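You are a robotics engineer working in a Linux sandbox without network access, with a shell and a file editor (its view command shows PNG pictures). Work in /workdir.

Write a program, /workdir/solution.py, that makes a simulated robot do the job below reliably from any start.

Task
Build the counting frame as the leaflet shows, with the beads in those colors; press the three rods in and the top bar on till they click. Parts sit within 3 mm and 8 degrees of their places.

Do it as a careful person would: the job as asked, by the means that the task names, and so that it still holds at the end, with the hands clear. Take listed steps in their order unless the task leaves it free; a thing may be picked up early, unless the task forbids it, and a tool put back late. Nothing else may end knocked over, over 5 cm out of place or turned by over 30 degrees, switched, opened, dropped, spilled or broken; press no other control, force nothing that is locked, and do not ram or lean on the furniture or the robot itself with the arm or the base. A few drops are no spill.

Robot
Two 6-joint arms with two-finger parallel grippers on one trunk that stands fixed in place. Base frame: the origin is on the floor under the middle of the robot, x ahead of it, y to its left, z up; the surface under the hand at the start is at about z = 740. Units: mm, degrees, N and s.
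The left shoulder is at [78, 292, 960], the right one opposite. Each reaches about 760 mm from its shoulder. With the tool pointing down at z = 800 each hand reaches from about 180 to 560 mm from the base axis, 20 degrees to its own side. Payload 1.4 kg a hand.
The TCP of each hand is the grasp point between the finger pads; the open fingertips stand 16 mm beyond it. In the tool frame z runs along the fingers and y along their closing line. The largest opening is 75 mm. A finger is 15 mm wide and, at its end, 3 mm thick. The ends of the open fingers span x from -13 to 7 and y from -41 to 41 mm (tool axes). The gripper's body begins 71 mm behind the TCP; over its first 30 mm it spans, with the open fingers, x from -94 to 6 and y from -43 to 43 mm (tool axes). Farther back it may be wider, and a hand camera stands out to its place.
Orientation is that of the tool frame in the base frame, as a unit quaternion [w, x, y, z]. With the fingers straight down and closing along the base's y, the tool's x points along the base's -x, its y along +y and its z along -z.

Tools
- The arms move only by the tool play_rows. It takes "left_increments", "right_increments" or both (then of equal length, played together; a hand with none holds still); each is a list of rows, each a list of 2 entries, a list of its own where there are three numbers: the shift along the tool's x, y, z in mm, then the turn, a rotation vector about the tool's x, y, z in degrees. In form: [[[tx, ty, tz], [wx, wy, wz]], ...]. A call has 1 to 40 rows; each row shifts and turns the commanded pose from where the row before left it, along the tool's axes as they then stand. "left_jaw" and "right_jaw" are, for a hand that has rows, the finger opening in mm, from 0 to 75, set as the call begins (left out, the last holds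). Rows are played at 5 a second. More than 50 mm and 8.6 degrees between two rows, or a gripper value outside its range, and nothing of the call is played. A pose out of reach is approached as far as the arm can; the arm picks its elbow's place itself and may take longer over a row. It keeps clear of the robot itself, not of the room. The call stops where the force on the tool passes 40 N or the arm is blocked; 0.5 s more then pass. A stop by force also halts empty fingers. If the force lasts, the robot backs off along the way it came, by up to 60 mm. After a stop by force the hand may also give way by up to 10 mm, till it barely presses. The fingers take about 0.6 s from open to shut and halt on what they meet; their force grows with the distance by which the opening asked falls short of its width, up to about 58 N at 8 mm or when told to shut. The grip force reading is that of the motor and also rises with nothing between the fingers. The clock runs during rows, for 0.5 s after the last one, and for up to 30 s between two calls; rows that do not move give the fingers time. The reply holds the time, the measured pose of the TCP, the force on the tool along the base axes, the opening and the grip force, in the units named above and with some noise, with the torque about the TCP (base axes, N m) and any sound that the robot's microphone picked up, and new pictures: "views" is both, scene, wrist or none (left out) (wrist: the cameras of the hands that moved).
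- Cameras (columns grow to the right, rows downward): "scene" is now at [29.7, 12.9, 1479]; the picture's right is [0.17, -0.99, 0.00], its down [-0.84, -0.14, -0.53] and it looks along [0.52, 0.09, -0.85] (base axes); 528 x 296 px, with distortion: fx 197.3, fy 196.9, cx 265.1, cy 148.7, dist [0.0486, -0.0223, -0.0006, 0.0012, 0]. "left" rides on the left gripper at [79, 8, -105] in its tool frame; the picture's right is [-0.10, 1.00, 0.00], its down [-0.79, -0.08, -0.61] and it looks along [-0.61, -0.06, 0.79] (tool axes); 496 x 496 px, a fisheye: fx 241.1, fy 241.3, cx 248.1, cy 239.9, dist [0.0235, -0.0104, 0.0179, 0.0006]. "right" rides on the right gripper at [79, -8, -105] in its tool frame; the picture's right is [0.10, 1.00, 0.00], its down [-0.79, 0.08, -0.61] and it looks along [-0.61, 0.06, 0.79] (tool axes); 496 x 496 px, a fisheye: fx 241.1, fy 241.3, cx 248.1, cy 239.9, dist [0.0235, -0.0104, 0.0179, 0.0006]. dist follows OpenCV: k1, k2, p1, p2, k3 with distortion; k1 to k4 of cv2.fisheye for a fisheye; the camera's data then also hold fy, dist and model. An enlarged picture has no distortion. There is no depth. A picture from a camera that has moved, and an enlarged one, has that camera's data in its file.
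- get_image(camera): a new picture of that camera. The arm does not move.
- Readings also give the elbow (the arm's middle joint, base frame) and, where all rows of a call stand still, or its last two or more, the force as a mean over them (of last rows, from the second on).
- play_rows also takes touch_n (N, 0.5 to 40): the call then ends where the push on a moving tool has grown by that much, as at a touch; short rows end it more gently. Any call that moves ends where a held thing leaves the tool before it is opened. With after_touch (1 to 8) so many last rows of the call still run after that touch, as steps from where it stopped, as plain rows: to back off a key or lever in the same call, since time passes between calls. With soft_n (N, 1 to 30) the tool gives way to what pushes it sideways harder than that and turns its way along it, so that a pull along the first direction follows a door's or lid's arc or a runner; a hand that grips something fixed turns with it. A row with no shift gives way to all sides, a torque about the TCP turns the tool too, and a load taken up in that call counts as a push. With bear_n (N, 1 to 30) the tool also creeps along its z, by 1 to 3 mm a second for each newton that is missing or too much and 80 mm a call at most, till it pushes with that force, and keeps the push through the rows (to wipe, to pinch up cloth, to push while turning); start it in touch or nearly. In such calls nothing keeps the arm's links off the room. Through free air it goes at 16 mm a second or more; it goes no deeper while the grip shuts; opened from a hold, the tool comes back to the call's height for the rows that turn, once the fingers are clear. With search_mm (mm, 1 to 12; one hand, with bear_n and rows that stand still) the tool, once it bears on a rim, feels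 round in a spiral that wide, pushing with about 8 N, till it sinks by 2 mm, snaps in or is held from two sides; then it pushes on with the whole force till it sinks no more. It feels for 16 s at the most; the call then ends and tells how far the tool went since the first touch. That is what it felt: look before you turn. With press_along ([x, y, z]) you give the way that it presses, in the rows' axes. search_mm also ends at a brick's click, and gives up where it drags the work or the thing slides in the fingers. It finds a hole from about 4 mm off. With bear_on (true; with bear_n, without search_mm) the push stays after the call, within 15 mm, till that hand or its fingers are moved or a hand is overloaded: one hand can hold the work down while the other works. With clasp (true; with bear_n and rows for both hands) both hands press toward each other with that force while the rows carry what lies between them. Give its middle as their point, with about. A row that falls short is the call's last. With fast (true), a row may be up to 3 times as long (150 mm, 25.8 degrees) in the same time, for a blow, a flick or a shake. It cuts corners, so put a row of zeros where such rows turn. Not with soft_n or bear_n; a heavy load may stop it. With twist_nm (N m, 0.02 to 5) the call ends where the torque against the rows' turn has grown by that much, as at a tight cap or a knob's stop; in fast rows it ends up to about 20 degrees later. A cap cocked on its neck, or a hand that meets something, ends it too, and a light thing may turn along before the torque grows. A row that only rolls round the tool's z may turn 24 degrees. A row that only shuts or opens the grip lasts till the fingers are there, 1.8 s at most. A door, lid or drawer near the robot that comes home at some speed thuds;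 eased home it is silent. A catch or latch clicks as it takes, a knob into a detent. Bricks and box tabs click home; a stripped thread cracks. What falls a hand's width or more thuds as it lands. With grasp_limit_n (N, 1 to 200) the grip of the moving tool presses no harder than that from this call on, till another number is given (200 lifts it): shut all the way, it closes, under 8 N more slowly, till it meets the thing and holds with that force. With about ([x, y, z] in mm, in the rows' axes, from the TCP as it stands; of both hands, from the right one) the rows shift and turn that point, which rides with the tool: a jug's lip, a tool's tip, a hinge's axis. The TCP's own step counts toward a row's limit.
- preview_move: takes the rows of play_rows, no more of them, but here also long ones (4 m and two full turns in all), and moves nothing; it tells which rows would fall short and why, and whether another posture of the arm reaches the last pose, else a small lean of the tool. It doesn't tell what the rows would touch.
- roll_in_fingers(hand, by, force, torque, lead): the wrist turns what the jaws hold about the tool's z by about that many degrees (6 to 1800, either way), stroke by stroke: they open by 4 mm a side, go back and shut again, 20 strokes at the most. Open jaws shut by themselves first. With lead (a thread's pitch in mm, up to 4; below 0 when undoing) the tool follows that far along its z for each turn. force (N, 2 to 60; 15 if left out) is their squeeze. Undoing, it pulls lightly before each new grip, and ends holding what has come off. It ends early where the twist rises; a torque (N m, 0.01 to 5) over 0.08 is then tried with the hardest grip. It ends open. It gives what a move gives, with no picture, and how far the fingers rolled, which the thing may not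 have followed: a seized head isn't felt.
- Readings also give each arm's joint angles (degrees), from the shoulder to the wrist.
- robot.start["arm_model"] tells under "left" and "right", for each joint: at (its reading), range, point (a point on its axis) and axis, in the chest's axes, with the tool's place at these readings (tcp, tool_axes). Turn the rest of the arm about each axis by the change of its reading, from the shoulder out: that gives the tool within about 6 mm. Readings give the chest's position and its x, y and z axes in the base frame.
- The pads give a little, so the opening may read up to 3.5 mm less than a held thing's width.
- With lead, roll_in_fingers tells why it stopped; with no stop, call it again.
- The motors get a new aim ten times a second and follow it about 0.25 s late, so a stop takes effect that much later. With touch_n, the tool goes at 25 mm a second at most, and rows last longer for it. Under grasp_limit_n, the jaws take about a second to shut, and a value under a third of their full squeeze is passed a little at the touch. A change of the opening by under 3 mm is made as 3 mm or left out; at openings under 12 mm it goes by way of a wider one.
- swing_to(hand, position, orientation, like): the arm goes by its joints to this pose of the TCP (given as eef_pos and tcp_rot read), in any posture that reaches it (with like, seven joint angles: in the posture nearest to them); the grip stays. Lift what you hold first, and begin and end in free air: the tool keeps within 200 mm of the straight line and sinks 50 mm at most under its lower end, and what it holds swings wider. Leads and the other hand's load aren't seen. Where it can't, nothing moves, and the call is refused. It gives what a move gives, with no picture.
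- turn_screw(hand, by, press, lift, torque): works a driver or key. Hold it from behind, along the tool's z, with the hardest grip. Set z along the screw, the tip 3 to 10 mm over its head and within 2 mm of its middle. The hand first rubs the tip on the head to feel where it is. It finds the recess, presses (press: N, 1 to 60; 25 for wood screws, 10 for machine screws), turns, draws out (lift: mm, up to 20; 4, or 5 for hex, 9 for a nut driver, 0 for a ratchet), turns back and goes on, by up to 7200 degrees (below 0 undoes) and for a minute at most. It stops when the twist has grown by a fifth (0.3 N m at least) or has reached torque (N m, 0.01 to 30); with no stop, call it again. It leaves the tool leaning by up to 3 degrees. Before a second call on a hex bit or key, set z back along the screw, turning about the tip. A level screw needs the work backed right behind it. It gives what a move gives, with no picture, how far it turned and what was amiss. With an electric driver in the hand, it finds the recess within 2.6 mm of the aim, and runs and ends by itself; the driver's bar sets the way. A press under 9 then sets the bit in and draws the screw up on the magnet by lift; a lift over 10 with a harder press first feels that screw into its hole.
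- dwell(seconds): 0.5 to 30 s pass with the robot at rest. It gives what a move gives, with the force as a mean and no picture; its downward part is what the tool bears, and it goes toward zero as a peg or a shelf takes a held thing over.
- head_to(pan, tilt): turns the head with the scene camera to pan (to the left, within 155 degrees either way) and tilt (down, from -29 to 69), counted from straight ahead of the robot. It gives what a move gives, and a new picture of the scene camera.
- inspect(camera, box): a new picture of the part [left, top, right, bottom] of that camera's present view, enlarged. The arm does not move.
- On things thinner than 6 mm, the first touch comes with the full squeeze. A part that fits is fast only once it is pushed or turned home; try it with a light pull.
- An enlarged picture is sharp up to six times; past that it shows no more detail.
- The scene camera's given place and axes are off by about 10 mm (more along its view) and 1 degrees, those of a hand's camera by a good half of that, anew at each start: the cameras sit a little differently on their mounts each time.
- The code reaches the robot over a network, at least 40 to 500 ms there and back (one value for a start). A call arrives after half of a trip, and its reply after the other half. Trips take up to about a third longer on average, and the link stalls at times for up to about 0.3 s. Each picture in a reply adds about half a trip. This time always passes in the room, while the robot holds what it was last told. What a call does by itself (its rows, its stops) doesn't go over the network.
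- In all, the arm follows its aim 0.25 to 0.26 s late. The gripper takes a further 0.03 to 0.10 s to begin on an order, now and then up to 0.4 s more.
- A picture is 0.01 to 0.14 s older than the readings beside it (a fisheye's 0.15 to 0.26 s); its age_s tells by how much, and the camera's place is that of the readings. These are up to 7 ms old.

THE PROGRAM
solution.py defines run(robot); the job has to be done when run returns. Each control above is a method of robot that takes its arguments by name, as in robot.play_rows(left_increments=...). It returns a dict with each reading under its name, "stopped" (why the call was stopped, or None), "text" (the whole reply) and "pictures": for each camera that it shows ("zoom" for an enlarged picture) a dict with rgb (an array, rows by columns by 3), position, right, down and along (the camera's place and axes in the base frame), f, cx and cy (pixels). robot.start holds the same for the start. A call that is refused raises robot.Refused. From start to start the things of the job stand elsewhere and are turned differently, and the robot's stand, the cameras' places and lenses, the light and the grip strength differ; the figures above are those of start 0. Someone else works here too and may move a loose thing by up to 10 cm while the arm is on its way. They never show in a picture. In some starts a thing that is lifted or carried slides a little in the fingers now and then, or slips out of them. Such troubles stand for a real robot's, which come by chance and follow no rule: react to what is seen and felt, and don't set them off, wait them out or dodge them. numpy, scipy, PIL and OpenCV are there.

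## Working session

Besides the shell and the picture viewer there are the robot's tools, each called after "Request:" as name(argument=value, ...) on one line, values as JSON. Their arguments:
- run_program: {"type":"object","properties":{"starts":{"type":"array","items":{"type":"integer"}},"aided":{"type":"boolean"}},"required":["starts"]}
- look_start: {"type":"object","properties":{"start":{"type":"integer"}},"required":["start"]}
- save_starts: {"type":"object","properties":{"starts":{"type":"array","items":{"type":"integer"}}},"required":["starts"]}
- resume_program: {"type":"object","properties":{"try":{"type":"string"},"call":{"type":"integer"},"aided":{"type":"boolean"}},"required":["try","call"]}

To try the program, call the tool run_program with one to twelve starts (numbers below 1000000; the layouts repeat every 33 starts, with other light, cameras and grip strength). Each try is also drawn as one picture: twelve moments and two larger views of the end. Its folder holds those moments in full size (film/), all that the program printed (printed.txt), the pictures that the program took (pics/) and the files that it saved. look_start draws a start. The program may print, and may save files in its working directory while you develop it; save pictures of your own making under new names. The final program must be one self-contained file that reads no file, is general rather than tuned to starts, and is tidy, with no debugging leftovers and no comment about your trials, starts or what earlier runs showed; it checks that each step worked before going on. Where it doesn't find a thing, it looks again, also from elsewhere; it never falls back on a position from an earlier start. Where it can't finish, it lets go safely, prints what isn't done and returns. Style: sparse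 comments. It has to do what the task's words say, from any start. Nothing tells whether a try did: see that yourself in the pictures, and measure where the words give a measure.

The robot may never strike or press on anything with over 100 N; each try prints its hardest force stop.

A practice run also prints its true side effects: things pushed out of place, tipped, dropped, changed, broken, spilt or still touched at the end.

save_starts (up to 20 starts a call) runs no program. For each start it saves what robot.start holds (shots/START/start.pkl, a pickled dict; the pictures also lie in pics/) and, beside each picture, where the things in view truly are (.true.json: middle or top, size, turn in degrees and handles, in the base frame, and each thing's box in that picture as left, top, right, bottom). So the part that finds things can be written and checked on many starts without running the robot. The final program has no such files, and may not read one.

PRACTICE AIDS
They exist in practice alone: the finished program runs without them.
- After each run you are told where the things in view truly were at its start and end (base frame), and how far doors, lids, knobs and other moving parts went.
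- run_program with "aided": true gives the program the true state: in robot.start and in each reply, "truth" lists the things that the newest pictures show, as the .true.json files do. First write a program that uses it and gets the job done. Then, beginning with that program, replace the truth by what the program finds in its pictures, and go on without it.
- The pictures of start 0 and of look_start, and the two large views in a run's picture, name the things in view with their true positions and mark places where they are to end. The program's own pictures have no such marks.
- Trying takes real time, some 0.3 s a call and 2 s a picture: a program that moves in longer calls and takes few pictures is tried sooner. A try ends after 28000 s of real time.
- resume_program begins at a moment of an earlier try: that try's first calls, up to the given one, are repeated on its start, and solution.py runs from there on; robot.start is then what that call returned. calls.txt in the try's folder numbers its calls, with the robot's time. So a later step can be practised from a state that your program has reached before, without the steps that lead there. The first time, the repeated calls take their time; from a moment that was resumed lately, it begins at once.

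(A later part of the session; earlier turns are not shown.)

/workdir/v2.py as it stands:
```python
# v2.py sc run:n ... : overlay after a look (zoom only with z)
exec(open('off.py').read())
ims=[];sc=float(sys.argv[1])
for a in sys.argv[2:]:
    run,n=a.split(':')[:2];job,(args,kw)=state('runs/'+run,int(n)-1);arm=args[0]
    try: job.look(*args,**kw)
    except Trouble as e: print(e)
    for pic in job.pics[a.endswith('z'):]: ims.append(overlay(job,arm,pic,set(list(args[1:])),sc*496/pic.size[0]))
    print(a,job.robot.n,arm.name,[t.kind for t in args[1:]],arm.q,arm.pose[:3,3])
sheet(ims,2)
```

Request:
run_program(starts=[26,27,22,32,59,60,54,41,44,48,49,37])

```text
start 26: the program ran to its end; ended at 1105 s after 501 calls; force stops 0; side effects: none; picture: runs/030_start26/film.png
truly, at the start (base frame, mm): counting frame foot middle [562.0, -22.0, 816.0], turned 165.0 degrees; red bead middle [550.0, 113.0, 748.0], turned -178.0 degrees; red bead middle [581.0, 177.0, 748.0], turned -47.0 degrees; red bead middle [506.0, -263.0, 748.0], turned 13.0 degrees; red bead middle [303.0, -29.0, 748.0], turned 96.0 degrees; blue bead middle [678.0, 290.0, 748.0], turned -77.0 degrees; blue bead middle [436.0, -260.0, 748.0], turned 174.0 degrees; blue bead middle [609.0, 118.0, 748.0], turned 7.0 degrees; blue bead middle [312.0, 268.0, 748.0], turned -142.0 degrees; green bead middle [399.0, -204.0, 748.0], turned -86.0 degrees; green bead middle [291.0, -161.0, 748.0], turned 98.0 degrees; green bead middle [641.0, -239.0, 748.0], turned -124.0 degrees; green bead middle [508.0, -138.0, 748.0], turned -121.0 degrees; yellow bead middle [338.0, -244.0, 748.0], turned -133.0 degrees; yellow bead middle [465.0, 216.0, 748.0], turned 86.0 degrees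; yellow bead middle [428.0, 138.0, 748.0], turned 176.0 degrees
truly, at the end (base frame, mm): counting frame foot middle [562.0, -24.0, 816.0], turned 166.0 degrees; red bead middle [603.0, -34.0, 788.0], turned -136.0 degrees; red bead middle [603.0, -34.0, 820.0], turned -35.0 degrees; red bead middle [603.0, -34.0, 772.0], turned 62.0 degrees; red bead middle [603.0, -34.0, 804.0], turned 125.0 degrees; blue bead middle [563.0, -24.0, 788.0], turned -87.0 degrees; blue bead middle [563.0, -23.0, 820.0], turned 165.0 degrees; blue bead middle [562.0, -24.0, 772.0], turned 8.0 degrees; blue bead middle [562.0, -23.0, 804.0], turned 139.0 degrees; green bead middle [522.0, -13.0, 788.0], turned -47.0 degrees; green bead middle [521.0, -13.0, 772.0], turned 149.0 degrees; green bead middle [522.0, -13.0, 820.0], turned -147.0 degrees; green bead middle [522.0, -13.0, 804.0], turned -55.0 degrees; yellow bead middle [522.0, -14.0, 860.0], turned -83.0 degrees; yellow bead middle [562.0, -23.0, 860.0], turned 78.0 degrees; yellow bead middle [604.0, -33.0, 860.0], turned 137.0 degrees
|0 s3.1:3:3 k10 pin0.3,1.0 F14 |1 s1.8:1:2 k11 pin0.0,0.3 F10 seat 0.67/49 [-1.  0.] |2 s1.8:0:1 k12 pin-0.2,0.5 F10 |3 |4 retry red p40 d4 |5 |6 n |7 |8 |9 |10 |11 |12 |13 retry green p92 found green [ 417. -132.  748.] 0 
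  !! #349 p92 the green part is not where it was !! d3 |14 |15 |16 |17 |18 ye50 |19 F10 The counting frame is built.

start 27: the program ran to its end; ended at 980 s after 482 calls; force stops 0; side effects: none; picture: runs/030_start27/film.png
truly, at the start (base frame, mm): counting frame foot middle [552.0, 32.0, 816.0], turned 166.0 degrees; red bead middle [295.0, 89.0, 748.0], turned 43.0 degrees; red bead middle [296.0, 286.0, 748.0], turned -121.0 degrees; red bead middle [420.0, -237.0, 748.0], turned 165.0 degrees; red bead middle [395.0, 245.0, 748.0], turned -173.0 degrees; blue bead middle [534.0, 135.0, 748.0], turned 100.0 degrees; blue bead middle [363.0, -223.0, 748.0], turned 103.0 degrees; blue bead middle [302.0, 221.0, 748.0], turned 76.0 degrees; blue bead middle [641.0, 188.0, 748.0], turned 123.0 degrees; green bead middle [300.0, -187.0, 748.0], turned 61.0 degrees; green bead middle [297.0, -269.0, 748.0], turned -19.0 degrees; green bead middle [546.0, -344.0, 748.0], turned 124.0 degrees; green bead middle [288.0, -8.0, 748.0], turned -135.0 degrees; yellow bead middle [493.0, -277.0, 748.0], turned 137.0 degrees; yellow bead middle [287.0, -88.0, 748.0], turned 64.0 degrees; yellow bead middle [377.0, 168.0, 748.0], turned -174.0 degrees
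truly, at the end (base frame, mm): counting frame foot middle [552.0, 30.0, 816.0], turned 166.0 degrees; red bead middle [593.0, 20.0, 820.0], turned 114.0 degrees; red bead middle [593.0, 20.0, 772.0], turned -123.0 degrees; red bead middle [594.0, 20.0, 804.0], turned 177.0 degrees; red bead middle [593.0, 20.0, 788.0], turned 134.0 degrees; blue bead middle [553.0, 30.0, 772.0], turned 110.0 degrees; blue bead middle [552.0, 30.0, 804.0], turned 131.0 degrees; blue bead middle [553.0, 30.0, 820.0], turned 76.0 degrees; blue bead middle [552.0, 30.0, 788.0], turned 112.0 degrees; green bead middle [511.0, 40.0, 788.0], turned 107.0 degrees; green bead middle [511.0, 40.0, 804.0], turned 32.0 degrees; green bead middle [512.0, 40.0, 820.0], turned 125.0 degrees; green bead middle [512.0, 41.0, 772.0], turned -92.0 degrees; yellow bead middle [511.0, 40.0, 860.0], turned 137.0 degrees; yellow bead middle [593.0, 20.0, 860.0], turned 85.0 degrees; yellow bead middle [553.0, 30.0, 860.0], turned 146.0 degrees
|0 s1.8:1:1 k13 pin0.3,0.8 F22 |1 s1.8:1:0 k11 pin0.6,1.5 F10 |2 s1.8:0:2 k12 pin0.4,0.5 F14 |3 |4 |5 |6 |7 |8 |9 |10 n |11 m [-2.  2. -2.] d3 |12 gr52 |13 m [-2.  2. -2.] |14 |15 |16 |17 ye47 |18 |19 n F14 The counting frame is built.

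start 22: the program ran to its end; ended at 941 s after 484 calls; force stops 0; side effects: none; picture: runs/030_start22/film.png
truly, at the start (base frame, mm): counting frame foot middle [496.0, -112.0, 816.0], turned -93.0 degrees; red bead middle [553.0, 187.0, 748.0], turned 2.0 degrees; red bead middle [604.0, -142.0, 748.0], turned 15.0 degrees; red bead middle [359.0, -309.0, 748.0], turned 175.0 degrees; red bead middle [359.0, 18.0, 748.0], turned 89.0 degrees; blue bead middle [614.0, 96.0, 748.0], turned -140.0 degrees; blue bead middle [316.0, -249.0, 748.0], turned 174.0 degrees; blue bead middle [367.0, 165.0, 748.0], turned 35.0 degrees; blue bead middle [510.0, 56.0, 748.0], turned 16.0 degrees; green bead middle [470.0, 130.0, 748.0], turned -54.0 degrees; green bead middle [438.0, -348.0, 748.0], turned 100.0 degrees; green bead middle [483.0, -274.0, 748.0], turned 129.0 degrees; green bead middle [591.0, -62.0, 748.0], turned 150.0 degrees; yellow bead middle [644.0, -258.0, 748.0], turned -180.0 degrees; yellow bead middle [333.0, 93.0, 748.0], turned -155.0 degrees; yellow bead middle [302.0, 241.0, 748.0], turned 152.0 degrees
truly, at the end (base frame, mm): counting frame foot middle [495.0, -111.0, 816.0], turned -93.0 degrees; red bead middle [498.0, -69.0, 820.0], turned -66.0 degrees; red bead middle [498.0, -70.0, 804.0], turned 37.0 degrees; red bead middle [497.0, -70.0, 788.0], turned -94.0 degrees; red bead middle [497.0, -70.0, 772.0], turned 121.0 degrees; blue bead middle [496.0, -112.0, 820.0], turned -117.0 degrees; blue bead middle [495.0, -112.0, 772.0], turned -121.0 degrees; blue bead middle [496.0, -112.0, 788.0], turned 58.0 degrees; blue bead middle [496.0, -111.0, 804.0], turned 104.0 degrees; green bead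 middle [492.0, -153.0, 804.0], turned -14.0 degrees; green bead middle [492.0, -153.0, 772.0], turned -168.0 degrees; green bead middle [493.0, -153.0, 788.0], turned -154.0 degrees; green bead middle [492.0, -153.0, 820.0], turned 161.0 degrees; yellow bead middle [495.0, -111.0, 860.0], turned -129.0 degrees; yellow bead middle [498.0, -69.0, 860.0], turned -162.0 degrees; yellow bead middle [493.0, -154.0, 860.0], turned 153.0 degrees
|0 s1.8:1:2 k12 pin0.4,0.2 F14 |1 s1.8:1:3 k12 pin-0.1,-1.3 F10 |2 s2.3:0:3 k10 pin0.2,1.0 F10 |3 |4 |5 |6 |7 retry blue p54 found blue [ 367. -261.  748.] 0 
  !! #208 p54 the blue part is not where it was !! |8 |9 |10 |11 |12 |13 |14 |15 |16 |17 |18 |19 F18 The counting frame is built.

start 32: the program ran to its end; ended at 966 s after 463 calls; force stops 0; side effects: none; picture: runs/030_start32/film.png
truly, at the start (base frame, mm): counting frame foot middle [554.0, -88.0, 816.0], turned -135.0 degrees; red bead middle [339.0, 96.0, 748.0], turned 98.0 degrees; red bead middle [365.0, 160.0, 748.0], turned 12.0 degrees; red bead middle [642.0, -293.0, 748.0], turned 132.0 degrees; red bead middle [516.0, -284.0, 748.0], turned -102.0 degrees; blue bead middle [598.0, 155.0, 748.0], turned -175.0 degrees; blue bead middle [395.0, -292.0, 748.0], turned -105.0 degrees; blue bead middle [489.0, 165.0, 748.0], turned 96.0 degrees; blue bead middle [523.0, 66.0, 748.0], turned 85.0 degrees; green bead middle [279.0, -304.0, 748.0], turned 77.0 degrees; green bead middle [364.0, -360.0, 748.0], turned -95.0 degrees; green bead middle [718.0, -366.0, 748.0], turned 93.0 degrees; green bead middle [442.0, 92.0, 748.0], turned 81.0 degrees; yellow bead middle [294.0, -215.0, 748.0], turned 51.0 degrees; yellow bead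 middle [327.0, 35.0, 748.0], turned -4.0 degrees; yellow bead middle [293.0, -76.0, 748.0], turned -150.0 degrees
truly, at the end (base frame, mm): counting frame foot middle [554.0, -88.0, 816.0], turned -136.0 degrees; red bead middle [585.0, -59.0, 772.0], turned 150.0 degrees; red bead middle [584.0, -59.0, 788.0], turned -10.0 degrees; red bead middle [584.0, -58.0, 820.0], turned 152.0 degrees; red bead middle [585.0, -59.0, 804.0], turned -79.0 degrees; blue bead middle [554.0, -88.0, 820.0], turned 154.0 degrees; blue bead middle [555.0, -88.0, 772.0], turned -68.0 degrees; blue bead middle [554.0, -88.0, 804.0], turned 94.0 degrees; blue bead middle [554.0, -88.0, 788.0], turned 91.0 degrees; green bead middle [524.0, -117.0, 804.0], turned -142.0 degrees; green bead middle [524.0, -117.0, 772.0], turned -34.0 degrees; green bead middle [524.0, -117.0, 820.0], turned 122.0 degrees; green bead middle [524.0, -117.0, 788.0], turned 85.0 degrees; yellow bead middle [524.0, -117.0, 860.0], turned -18.0 degrees; yellow bead middle [585.0, -59.0, 860.0], turned -44.0 degrees; yellow bead middle [554.0, -87.0, 860.0], turned 178.0 degrees
|0 s1.8:0:3 k12 pin0.7,-0.5 F18 |1 s1.8:0:1 k10 pin0.6,-0.5 F14 |2 s1.8:-1:2 k10 pin-0.0,-1.0 F18 |3 n |4 |5 |6 |7 |8 |9 |10 |11 |12 d4 |13 |14 d3 |15 |16 |17 |18 |19 F18 The counting frame is built.

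start 59: the program ran to its end; ended at 1097 s after 470 calls; force stops 0; side effects: none; picture: runs/030_start59/film.png
truly, at the start (base frame, mm): counting frame foot middle [562.0, -22.0, 816.0], turned 165.0 degrees; red bead middle [550.0, 113.0, 748.0], turned -178.0 degrees; red bead middle [581.0, 177.0, 748.0], turned -47.0 degrees; red bead middle [506.0, -263.0, 748.0], turned 13.0 degrees; red bead middle [303.0, -29.0, 748.0], turned 96.0 degrees; blue bead middle [436.0, -260.0, 748.0], turned 174.0 degrees; blue bead middle [609.0, 118.0, 748.0], turned 7.0 degrees; blue bead middle [312.0, 268.0, 748.0], turned -142.0 degrees; green bead middle [399.0, -204.0, 748.0], turned -86.0 degrees; green bead middle [291.0, -161.0, 748.0], turned 98.0 degrees; green bead middle [641.0, -239.0, 748.0], turned -124.0 degrees; green bead middle [508.0, -138.0, 748.0], turned -121.0 degrees; yellow bead middle [338.0, -244.0, 748.0], turned -133.0 degrees; yellow bead middle [465.0, 216.0, 748.0], turned 86.0 degrees; yellow bead middle [428.0, 138.0, 748.0], turned 176.0 degrees; middle beam middle [417.0, -11.0, 746.0], turned -87.0 degrees
truly, at the end (base frame, mm): counting frame foot middle [562.0, -23.0, 816.0], turned 166.0 degrees; red bead middle [603.0, -33.0, 788.0], turned -139.0 degrees; red bead middle [603.0, -33.0, 820.0], turned -25.0 degrees; red bead middle [602.0, -33.0, 772.0], turned 66.0 degrees; red bead middle [603.0, -33.0, 804.0], turned 122.0 degrees; blue bead middle [562.0, -23.0, 788.0], turned -97.0 degrees; blue bead middle [562.0, -22.0, 820.0], turned 170.0 degrees; blue bead middle [562.0, -23.0, 772.0], turned 8.0 degrees; blue bead middle [562.0, -23.0, 804.0], turned 139.0 degrees; green bead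 middle [521.0, -13.0, 788.0], turned -48.0 degrees; green bead middle [522.0, -13.0, 772.0], turned 149.0 degrees; green bead middle [521.0, -12.0, 804.0], turned -144.0 degrees; green bead middle [521.0, -12.0, 820.0], turned -131.0 degrees; yellow bead middle [522.0, -13.0, 860.0], turned -93.0 degrees; yellow bead middle [562.0, -23.0, 860.0], turned 75.0 degrees; yellow bead middle [603.0, -33.0, 860.0], turned 136.0 degrees
|0 s1.8:2:3 k12 pin-0.0,0.7 F10 |1 s1.8:0:0 k12 pin-0.1,0.4 F10 |2 s1.8:0:2 k11 pin-0.2,0.5 F14 |3 |4 |5 |6 |7 retry blue p54 found blue [628. 194. 748.] 0 
  !! #203 p54 the blue part is not where it was !! |8 |9 |10 |11 gr51 n |12 |13 |14 |15 |16 |17 |18 |19 n n n F10 The counting frame is built.

start 60: the program ran to its end; ended at 1023 s after 477 calls; force stops 0; side effects: none; picture: runs/030_start60/film.png
truly, at the start (base frame, mm): counting frame foot middle [552.0, 32.0, 816.0], turned 166.0 degrees; red bead middle [295.0, 89.0, 748.0], turned 43.0 degrees; red bead middle [296.0, 286.0, 748.0], turned -121.0 degrees; red bead middle [420.0, -237.0, 748.0], turned 165.0 degrees; red bead middle [395.0, 245.0, 748.0], turned -173.0 degrees; blue bead middle [534.0, 135.0, 748.0], turned 100.0 degrees; blue bead middle [363.0, -223.0, 748.0], turned 103.0 degrees; blue bead middle [302.0, 221.0, 748.0], turned 76.0 degrees; blue bead middle [641.0, 188.0, 748.0], turned 123.0 degrees; green bead middle [300.0, -187.0, 748.0], turned 61.0 degrees; green bead middle [297.0, -269.0, 748.0], turned -19.0 degrees; green bead middle [546.0, -344.0, 748.0], turned 124.0 degrees; green bead middle [288.0, -8.0, 748.0], turned -135.0 degrees; yellow bead middle [493.0, -277.0, 748.0], turned 137.0 degrees; yellow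 bead middle [287.0, -88.0, 748.0], turned 64.0 degrees; yellow bead middle [377.0, 168.0, 748.0], turned -174.0 degrees
truly, at the end (base frame, mm): counting frame foot middle [552.0, 30.0, 816.0], turned 166.0 degrees; red bead middle [593.0, 21.0, 788.0], turned 37.0 degrees; red bead middle [593.0, 21.0, 772.0], turned -131.0 degrees; red bead middle [593.0, 20.0, 820.0], turned 176.0 degrees; red bead middle [593.0, 21.0, 804.0], turned 120.0 degrees; blue bead middle [552.0, 30.0, 772.0], turned 110.0 degrees; blue bead middle [552.0, 30.0, 804.0], turned 147.0 degrees; blue bead middle [552.0, 30.0, 820.0], turned 78.0 degrees; blue bead middle [552.0, 30.0, 788.0], turned 116.0 degrees; green bead middle [512.0, 40.0, 788.0], turned 112.0 degrees; green bead middle [511.0, 40.0, 804.0], turned 30.0 degrees; green bead middle [512.0, 40.0, 820.0], turned 126.0 degrees; green bead middle [512.0, 41.0, 772.0], turned -93.0 degrees; yellow bead middle [512.0, 40.0, 860.0], turned 138.0 degrees; yellow bead middle [593.0, 20.0, 860.0], turned 89.0 degrees; yellow bead middle [553.0, 30.0, 860.0], turned 166.0 degrees
|0 s1.8:2:2 k11 pin0.9,1.0 F10 |1 m [ 2. -1.  1.] s1.8:1:3 k9 pin0.8,0.7 F22 |2 s1.8:1:2 k11 pin0.3,0.0 F10 |3 |4 |5 |6 d3 |7 |8 |9 |10 |11 |12 |13 |14 |15 |16 |17 |18 |19 F10 seat 0.63/140 [ 0. -0.] The counting frame is built.

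start 54: the program ran to its end; ended at 1219 s after 527 calls; force stops 0; side effects: none; picture: runs/030_start54/film.png
truly, at the start (base frame, mm): counting frame foot middle [561.0, -62.0, 816.0], turned -94.0 degrees; red bead middle [561.0, 157.0, 748.0], turned -58.0 degrees; red bead middle [453.0, 106.0, 748.0], turned 40.0 degrees; red bead middle [350.0, -143.0, 748.0], turned 3.0 degrees; red bead middle [374.0, -204.0, 748.0], turned 75.0 degrees; blue bead middle [402.0, 200.0, 748.0], turned -68.0 degrees; blue bead middle [681.0, -150.0, 748.0], turned -48.0 degrees; blue bead middle [644.0, 184.0, 748.0], turned 52.0 degrees; blue bead middle [346.0, -11.0, 748.0], turned 155.0 degrees; green bead middle [686.0, -24.0, 748.0], turned 87.0 degrees; green bead middle [688.0, -261.0, 748.0], turned 150.0 degrees; green bead middle [562.0, -242.0, 748.0], turned 106.0 degrees; green bead middle [353.0, 77.0, 748.0], turned -83.0 degrees; yellow bead middle [484.0, -278.0, 748.0], turned -114.0 degrees; yellow bead middle [363.0, 256.0, 748.0], turned -86.0 degrees; yellow bead middle [490.0, 165.0, 748.0], turned 6.0 degrees
truly, at the end (base frame, mm): counting frame foot middle [561.0, -62.0, 816.0], turned -95.0 degrees; red bead middle [564.0, -20.0, 820.0], turned -48.0 degrees; red bead middle [564.0, -20.0, 788.0], turned 47.0 degrees; red bead middle [564.0, -20.0, 772.0], turned 62.0 degrees; red bead middle [564.0, -20.0, 804.0], turned 137.0 degrees; blue bead middle [560.0, -62.0, 788.0], turned -127.0 degrees; blue bead middle [560.0, -62.0, 820.0], turned -103.0 degrees; blue bead middle [560.0, -62.0, 804.0], turned 64.0 degrees; blue bead middle [560.0, -62.0, 772.0], turned 105.0 degrees; green bead middle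 [557.0, -104.0, 804.0], turned 56.0 degrees; green bead middle [558.0, -103.0, 820.0], turned 128.0 degrees; green bead middle [557.0, -104.0, 772.0], turned -172.0 degrees; green bead middle [557.0, -104.0, 788.0], turned -52.0 degrees; yellow bead middle [565.0, -20.0, 860.0], turned -74.0 degrees; yellow bead middle [558.0, -104.0, 860.0], turned -86.0 degrees; yellow bead middle [561.0, -62.0, 860.0], turned 5.0 degrees
behind green [686. -23.] rake green [686. -23.] [-14. -14.] room-0 found green [673. -32. 748.] 0 room-4 behind green [673. -33.] R42c7 lay [462.  20.] |0 s1.8:1:2 k12 pin0.6,-0.3 F14 |1 s2.3:1:2 k12 pin-0.2,-1.0 F18 |2 s1.8:0:2 k11 pin0.2,0.3 F14 |3 |4 |5 |6 |7 |8 |9 |10 retry blue p84 found blue [698. -99. 748.] 0 
  !! #304 p84 the blue part is not where it was !! R46c23 lay [350.  20.] |11 |12 |13 |14 |15 |16 |17 |18 |19 F14 The counting frame is built.

start 41: the program ran to its end; ended at 1011 s after 507 calls; force stops 0; side effects: none; picture: runs/030_start41/film.png
truly, at the start (base frame, mm): counting frame foot middle [570.0, -100.0, 816.0], turned -90.0 degrees; red bead middle [650.0, 147.0, 748.0], turned 50.0 degrees; red bead middle [429.0, 99.0, 748.0], turned 101.0 degrees; red bead middle [534.0, -320.0, 748.0], turned -49.0 degrees; red bead middle [492.0, 176.0, 748.0], turned -67.0 degrees; blue bead middle [554.0, 142.0, 748.0], turned -139.0 degrees; blue bead middle [341.0, -164.0, 748.0], turned -80.0 degrees; blue bead middle [350.0, 141.0, 748.0], turned 67.0 degrees; blue bead middle [540.0, 38.0, 748.0], turned 179.0 degrees; green bead middle [552.0, -383.0, 748.0], turned -91.0 degrees; green bead middle [745.0, -302.0, 748.0], turned -19.0 degrees; green bead middle [470.0, -310.0, 748.0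], turned -56.0 degrees; green bead middle [555.0, -245.0, 748.0], turned 110.0 degrees; yellow bead middle [339.0, -35.0, 748.0], turned -61.0 degrees; yellow bead middle [656.0, -44.0, 748.0], turned -41.0 degrees; yellow bead middle [609.0, 79.0, 748.0], turned 110.0 degrees
truly, at the end (base frame, mm): counting frame foot middle [539.0, -91.0, 816.0], turned -90.0 degrees; red bead middle [539.0, -50.0, 820.0], turned 67.0 degrees; red bead middle [539.0, -49.0, 788.0], turned 119.0 degrees; red bead middle [539.0, -50.0, 772.0], turned -35.0 degrees; red bead middle [539.0, -49.0, 804.0], turned -112.0 degrees; blue bead middle [539.0, -92.0, 804.0], turned -175.0 degrees; blue bead middle [539.0, -92.0, 788.0], turned -70.0 degrees; blue bead middle [539.0, -91.0, 772.0], turned 19.0 degrees; blue bead middle [539.0, -92.0, 820.0], turned -129.0 degrees; green bead middle [539.0, -133.0, 788.0], turned 3.0 degrees; green bead middle [539.0, -133.0, 820.0], turned 32.0 degrees; green bead middle [539.0, -133.0, 772.0], turned 34.0 degrees; green bead middle [539.0, -134.0, 804.0], turned 174.0 degrees; yellow bead middle [539.0, -91.0, 860.0], turned -43.0 degrees; yellow bead middle [539.0, -49.0, 860.0], turned -17.0 degrees; yellow bead middle [540.0, -133.0, 860.0], turned 73.0 degrees
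haul -26 [-20.   0.] [ 558. -101.] -97 retry foot p16 
  !! #30 p16 the foot part is not where it was !! found foot [540. -93. 740.] 0 behind beam [467. -90.] R(0,61)c5 lay [ 454. -100.] behind green [ 746. -304.] behind yellow [657. -45.] d5 lay [358.  60.] |0 s1.8:2:2 k11 pin0.0,-0.6 F18 |1 s1.8:1:2 k10 pin-1.2,-1.8 F18 |2 s1.8:-0:-1 k12 pin-0.5,-0.8 F14 |3 |4 |5 |6 |7 |8 |9 |10 n |11 |12 |13 |14 R52c24 lay [ 518. -268.] d3 |15 |16 |17 |18 |19 n n F10 The counting frame is built.

start 44: the program ran to its end; ended at 993 s after 477 calls; force stops 0; side effects: none; picture: runs/030_start44/film.png
truly, at the start (base frame, mm): counting frame foot middle [512.0, -64.0, 816.0], turned -92.0 degrees; red bead middle [504.0, 101.0, 748.0], turned 172.0 degrees; red bead middle [613.0, 195.0, 748.0], turned -69.0 degrees; red bead middle [343.0, -362.0, 748.0], turned 78.0 degrees; red bead middle [363.0, 5.0, 748.0], turned 19.0 degrees; blue bead middle [375.0, 189.0, 748.0], turned 59.0 degrees; blue bead middle [405.0, -371.0, 748.0], turned 38.0 degrees; blue bead middle [312.0, 152.0, 748.0], turned 141.0 degrees; blue bead middle [360.0, -147.0, 748.0], turned -119.0 degrees; green bead middle [492.0, -308.0, 748.0], turned -177.0 degrees; green bead middle [304.0, -276.0, 748.0], turned -16.0 degrees; green bead middle [632.0, -232.0, 748.0], turned 104.0 degrees; green bead middle [610.0, 32.0, 748.0], turned -103.0 degrees; yellow bead middle [599.0, -99.0, 748.0], turned -72.0 degrees; yellow bead middle [294.0, 221.0, 748.0], turned 166.0 degrees; yellow bead middle [381.0, 70.0, 748.0], turned -64.0 degrees
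truly, at the end (base frame, mm): counting frame foot middle [512.0, -64.0, 816.0], turned -92.0 degrees; red bead middle [513.0, -22.0, 804.0], turned 106.0 degrees; red bead middle [512.0, -22.0, 772.0], turned -151.0 degrees; red bead middle [513.0, -22.0, 820.0], turned -128.0 degrees; red bead middle [513.0, -21.0, 788.0], turned 34.0 degrees; blue bead middle [512.0, -64.0, 820.0], turned 65.0 degrees; blue bead middle [511.0, -64.0, 772.0], turned 120.0 degrees; blue bead middle [511.0, -64.0, 804.0], turned 144.0 degrees; blue bead middle [511.0, -64.0, 788.0], turned -80.0 degrees; green bead middle [510.0, -105.0, 772.0], turned -84.0 degrees; green bead middle [511.0, -106.0, 804.0], turned 166.0 degrees; green bead middle [510.0, -105.0, 788.0], turned -174.0 degrees; green bead middle [510.0, -105.0, 820.0], turned -150.0 degrees; yellow bead middle [510.0, -105.0, 860.0], turned -78.0 degrees; yellow bead middle [512.0, -64.0, 860.0], turned 148.0 degrees; yellow bead middle [513.0, -21.0, 860.0], turned -62.0 degrees
|0 s1.8:0:2 k12 pin-0.5,0.6 F14 |1 s1.8:0:2 k12 pin-0.0,-1.2 F18 |2 s1.8:1:2 k11 pin0.2,-0.0 F14 |3 |4 |5 |6 |7 |8 |9 |10 |11 |12 |13 |14 retry green p93 found green [635. 110. 748.] 0 
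  !! #349 p93 the green part is not where it was !! |15 |16 |17 |18 m [-3. -0. -2.] |19 F14 The counting frame is built.

start 48: the program ran to its end; ended at 1079 s after 476 calls; force stops 0; side effects: none; picture: runs/030_start48/film.png
truly, at the start (base frame, mm): counting frame foot middle [474.0, -75.0, 816.0], turned -103.0 degrees; red bead middle [532.0, 198.0, 748.0], turned -73.0 degrees; red bead middle [238.0, 163.0, 748.0], turned -9.0 degrees; red bead middle [381.0, -318.0, 748.0], turned 22.0 degrees; red bead middle [304.0, 110.0, 748.0], turned 168.0 degrees; blue bead middle [577.0, 93.0, 748.0], turned 178.0 degrees; blue bead middle [622.0, -353.0, 748.0], turned 51.0 degrees; blue bead middle [400.0, 181.0, 748.0], turned 26.0 degrees; blue bead middle [587.0, -181.0, 748.0], turned -113.0 degrees; green bead middle [278.0, -274.0, 748.0], turned -87.0 degrees; green bead middle [244.0, -89.0, 748.0], turned 167.0 degrees; green bead middle [247.0, -169.0, 748.0], turned -53.0 degrees; green bead middle [578.0, -43.0, 748.0], turned -61.0 degrees; yellow bead middle [358.0, -245.0, 748.0], turned 12.0 degrees; yellow bead middle [224.0, 50.0, 748.0], turned -135.0 degrees; yellow bead middle [430.0, 94.0, 748.0], turned -41.0 degrees
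truly, at the end (base frame, mm): counting frame foot middle [474.0, -75.0, 816.0], turned -103.0 degrees; red bead middle [483.0, -34.0, 820.0], turned -21.0 degrees; red bead middle [483.0, -34.0, 804.0], turned -18.0 degrees; red bead middle [483.0, -34.0, 772.0], turned 104.0 degrees; red bead middle [483.0, -34.0, 788.0], turned -168.0 degrees; blue bead middle [474.0, -75.0, 804.0], turned 176.0 degrees; blue bead middle [474.0, -75.0, 820.0], turned 125.0 degrees; blue bead middle [473.0, -75.0, 788.0], turned 52.0 degrees; blue bead middle [474.0, -75.0, 772.0], turned -51.0 degrees; green bead middle [464.0, -116.0, 804.0], turned -58.0 degrees; green bead middle [464.0, -116.0, 772.0], turned -180.0 degrees; green bead middle [464.0, -116.0, 788.0], turned -40.0 degrees; green bead middle [465.0, -116.0, 820.0], turned -38.0 degrees; yellow bead middle [483.0, -34.0, 860.0], turned 54.0 degrees; yellow bead middle [464.0, -116.0, 860.0], turned 78.0 degrees; yellow bead middle [474.0, -75.0, 860.0], turned -49.0 degrees
|0 s1.8:1:1 k12 pin0.1,-0.1 F18 |1 s1.8:1:3 k11 pin0.2,0.1 F14 |2 s1.8:0:2 k10 pin0.1,-0.2 F14 |3 |4 |5 |6 d3 n |7 |8 retry blue p63 found blue [ 674. -366.  748.] 0 
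  !! #233 p63 the blue part is not where it was !! |9 |10 |11 |12 |13 |14 |15 |16 |17 |18 |19 F10 The counting frame is built.

start 49: the program ran to its end; ended at 1072 s after 510 calls; force stops 0; side effects: none; picture: runs/030_start49/film.png
truly, at the start (base frame, mm): counting frame foot middle [470.0, -50.0, 816.0], turned -90.0 degrees; red bead middle [583.0, 192.0, 748.0], turned 2.0 degrees; red bead middle [446.0, 148.0, 748.0], turned 157.0 degrees; red bead middle [401.0, -209.0, 748.0], turned -126.0 degrees; red bead middle [567.0, 68.0, 748.0], turned -65.0 degrees; blue bead middle [389.0, 215.0, 748.0], turned 64.0 degrees; blue bead middle [575.0, -135.0, 748.0], turned -66.0 degrees; blue bead middle [240.0, 140.0, 748.0], turned 164.0 degrees; blue bead middle [289.0, 304.0, 748.0], turned -107.0 degrees; green bead middle [478.0, -295.0, 748.0], turned 179.0 degrees; green bead middle [338.0, -182.0, 748.0], turned -101.0 degrees; green bead middle [244.0, -272.0, 748.0], turned 98.0 degrees; green bead middle [579.0, -42.0, 748.0], turned 105.0 degrees; yellow bead middle [239.0, -170.0, 748.0], turned -123.0 degrees; yellow bead middle [250.0, 16.0, 748.0], turned 111.0 degrees; yellow bead middle [323.0, 161.0, 748.0], turned 117.0 degrees
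truly, at the end (base frame, mm): counting frame foot middle [470.0, -50.0, 816.0], turned -90.0 degrees; red bead middle [470.0, -8.0, 804.0], turned -76.0 degrees; red bead middle [470.0, -8.0, 788.0], turned 92.0 degrees; red bead middle [470.0, -8.0, 772.0], turned -29.0 degrees; red bead middle [470.0, -8.0, 820.0], turned -108.0 degrees; blue bead middle [469.0, -50.0, 788.0], turned 30.0 degrees; blue bead middle [470.0, -50.0, 820.0], turned -104.0 degrees; blue bead middle [470.0, -50.0, 772.0], turned 157.0 degrees; blue bead middle [469.0, -50.0, 804.0], turned -172.0 degrees; green bead middle [469.0, -92.0, 772.0], turned -90.0 degrees; green bead middle [469.0, -92.0, 788.0], turned -60.0 degrees; green bead middle [470.0, -92.0, 804.0], turned 112.0 degrees; green bead middle [470.0, -92.0, 820.0], turned 130.0 degrees; yellow bead middle [470.0, -92.0, 860.0], turned -88.0 degrees; yellow bead middle [470.0, -50.0, 860.0], turned 88.0 degrees; yellow bead middle [470.0, -8.0, 860.0], turned 108.0 degrees
missing ['yellow'] search 324 160 |0 s2.7:2:3 k9 pin-0.1,-0.4 F10 |1 s1.8:1:2 k10 pin-0.6,-1.0 F10 |2 s1.8:-0:1 k11 pin0.1,-0.3 F10 |3 |4 |5 |6 |7 |8 |9 |10 room-0 room-0 |11 retry green p84 found green [ 287. -207.  748.] 0 
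  !! #313 p84 the green part is not where it was !! |12 |13 m [ 2. -2.  1.] d3 |14 |15 |16 |17 |18 |19 F14 seat 0.54/117 [0. 0.] The counting frame is built.

start 37: the program ran to its end; ended at 1060 s after 592 calls; force stops 0; side effects: none; picture: runs/030_start37/film.png
truly, at the start (base frame, mm): counting frame foot middle [550.0, -205.0, 816.0], turned -94.0 degrees; red bead middle [631.0, 33.0, 748.0], turned 135.0 degrees; red bead middle [330.0, -69.0, 748.0], turned 103.0 degrees; red bead middle [361.0, -417.0, 748.0], turned 10.0 degrees; red bead middle [686.0, -250.0, 748.0], turned 94.0 degrees; blue bead middle [631.0, -57.0, 748.0], turned 163.0 degrees; blue bead middle [429.0, -387.0, 748.0], turned 143.0 degrees; blue bead middle [690.0, -140.0, 748.0], turned 129.0 degrees; blue bead middle [436.0, -8.0, 748.0], turned 177.0 degrees; green bead middle [342.0, -241.0, 748.0], turned -145.0 degrees; green bead middle [492.0, -390.0, 748.0], turned -67.0 degrees; green bead middle [487.0, -483.0, 748.0], turned -40.0 degrees; green bead middle [342.0, -311.0, 748.0], turned 92.0 degrees; yellow bead middle [693.0, -317.0, 748.0], turned 153.0 degrees; yellow bead middle [461.0, 65.0, 748.0], turned 1.0 degrees; yellow bead middle [334.0, -132.0, 748.0], turned -77.0 degrees
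truly, at the end (base frame, mm): counting frame foot middle [550.0, -205.0, 816.0], turned -94.0 degrees; red bead middle [553.0, -164.0, 804.0], turned 108.0 degrees; red bead middle [553.0, -164.0, 788.0], turned 132.0 degrees; red bead middle [553.0, -163.0, 772.0], turned 94.0 degrees; red bead middle [553.0, -163.0, 820.0], turned 65.0 degrees; blue bead middle [550.0, -205.0, 804.0], turned 175.0 degrees; blue bead middle [550.0, -205.0, 772.0], turned -135.0 degrees; blue bead middle [550.0, -205.0, 820.0], turned 64.0 degrees; blue bead middle [550.0, -205.0, 788.0], turned -153.0 degrees; green bead middle [548.0, -247.0, 804.0], turned -78.0 degrees; green bead middle [547.0, -247.0, 788.0], turned -118.0 degrees; green bead middle [547.0, -247.0, 772.0], turned 62.0 degrees; green bead middle [548.0, -247.0, 820.0], turned 112.0 degrees; yellow bead middle [548.0, -248.0, 860.0], turned 95.0 degrees; yellow bead middle [553.0, -164.0, 860.0], turned 6.0 degrees; yellow bead middle [550.0, -205.0, 860.0], turned -69.0 degrees
|0 s1.8:1:1 k12 pin-0.1,0.1 F14 |1 s1.8:1:2 k12 pin-0.4,-1.4 F18 |2 s1.8:1:2 k11 pin-0.2,1.7 F14 |3 |4 |5 |6 |7 |8 |9 |10 |11 |12 |13 |14 |15 |16 |17 |18 |19 ba59 retry bar p117 
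  !! #440 p117 the bar part is not where it was !! retry bar p118 retry bar p127 
  !! #455 p127 the bar part is not where it was !! retry bar p128 lay [430. -20.] retry bar p136 retry bar p137 found bar [346. -71. 749.] 0 
  !! #475 p137 the bar part is not where it was !! retry bar p147 
  !! #496 p147 the bar part is not where it was !! retry bar p148 retry bar p157 
  !! #511 p157 the bar part is not where it was !! retry bar p158 lay [430. -20.] retry bar p166 
  !! #526 p166 the right arm stopped: row 6 (row 6: joint 4 at its end (1 is at the shoulder); short by 10.0 mm and 0.0 degrees) !! retry bar p167 lay [454. -68.] retry bar p175 retry bar p176 d13 ba60 retry bar p179 
  !! #557 p179 the bar part is not where it was !! retry bar p180 retry foot p189 
  !! #572 p189 the foot part is not where it was !! ba51 lay [430. -20.] retry bar p198 retry bar p199 
  !! #592 p199 the bar part is not where it was !! Not finished, as the bar part is not where it was. Still to be fitted: bar
```

```bash
cd /workdir; python rep.py runs/030_start37 >/dev/null & python rep.py runs/030_start27 >/dev/null; wait; python v2.py 1 030_start37:115 030_start37:117 030_start37:137 030_start37:189
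```

```text
ba59 030_start37:115 115 right ['bar'] [ 26.   37.8 100.7  48.8 103.1 -62.3] [ 399.1 -219.9  803.8]
retry bar p117 the bar part is not where it was
030_start37:117 117 right ['bar', 'foot'] [ 0.9 54.1 42.4 82.6 74.8 93.6] [ 549.1 -207.5  924.6]
retry bar p137 the bar part is not where it was
030_start37:137 137 right ['bar'] [ 39.1  30.7 115.5  -6.   95.8   6.4] [423.7 -21.4 804.2]
retry foot p189 the foot part is not where it was
030_start37:189 189 right ['bar', 'foot'] [ 10.9  59.   33.9  82.5  70.7 103.8] [ 554.7 -110.6  928.6]
```

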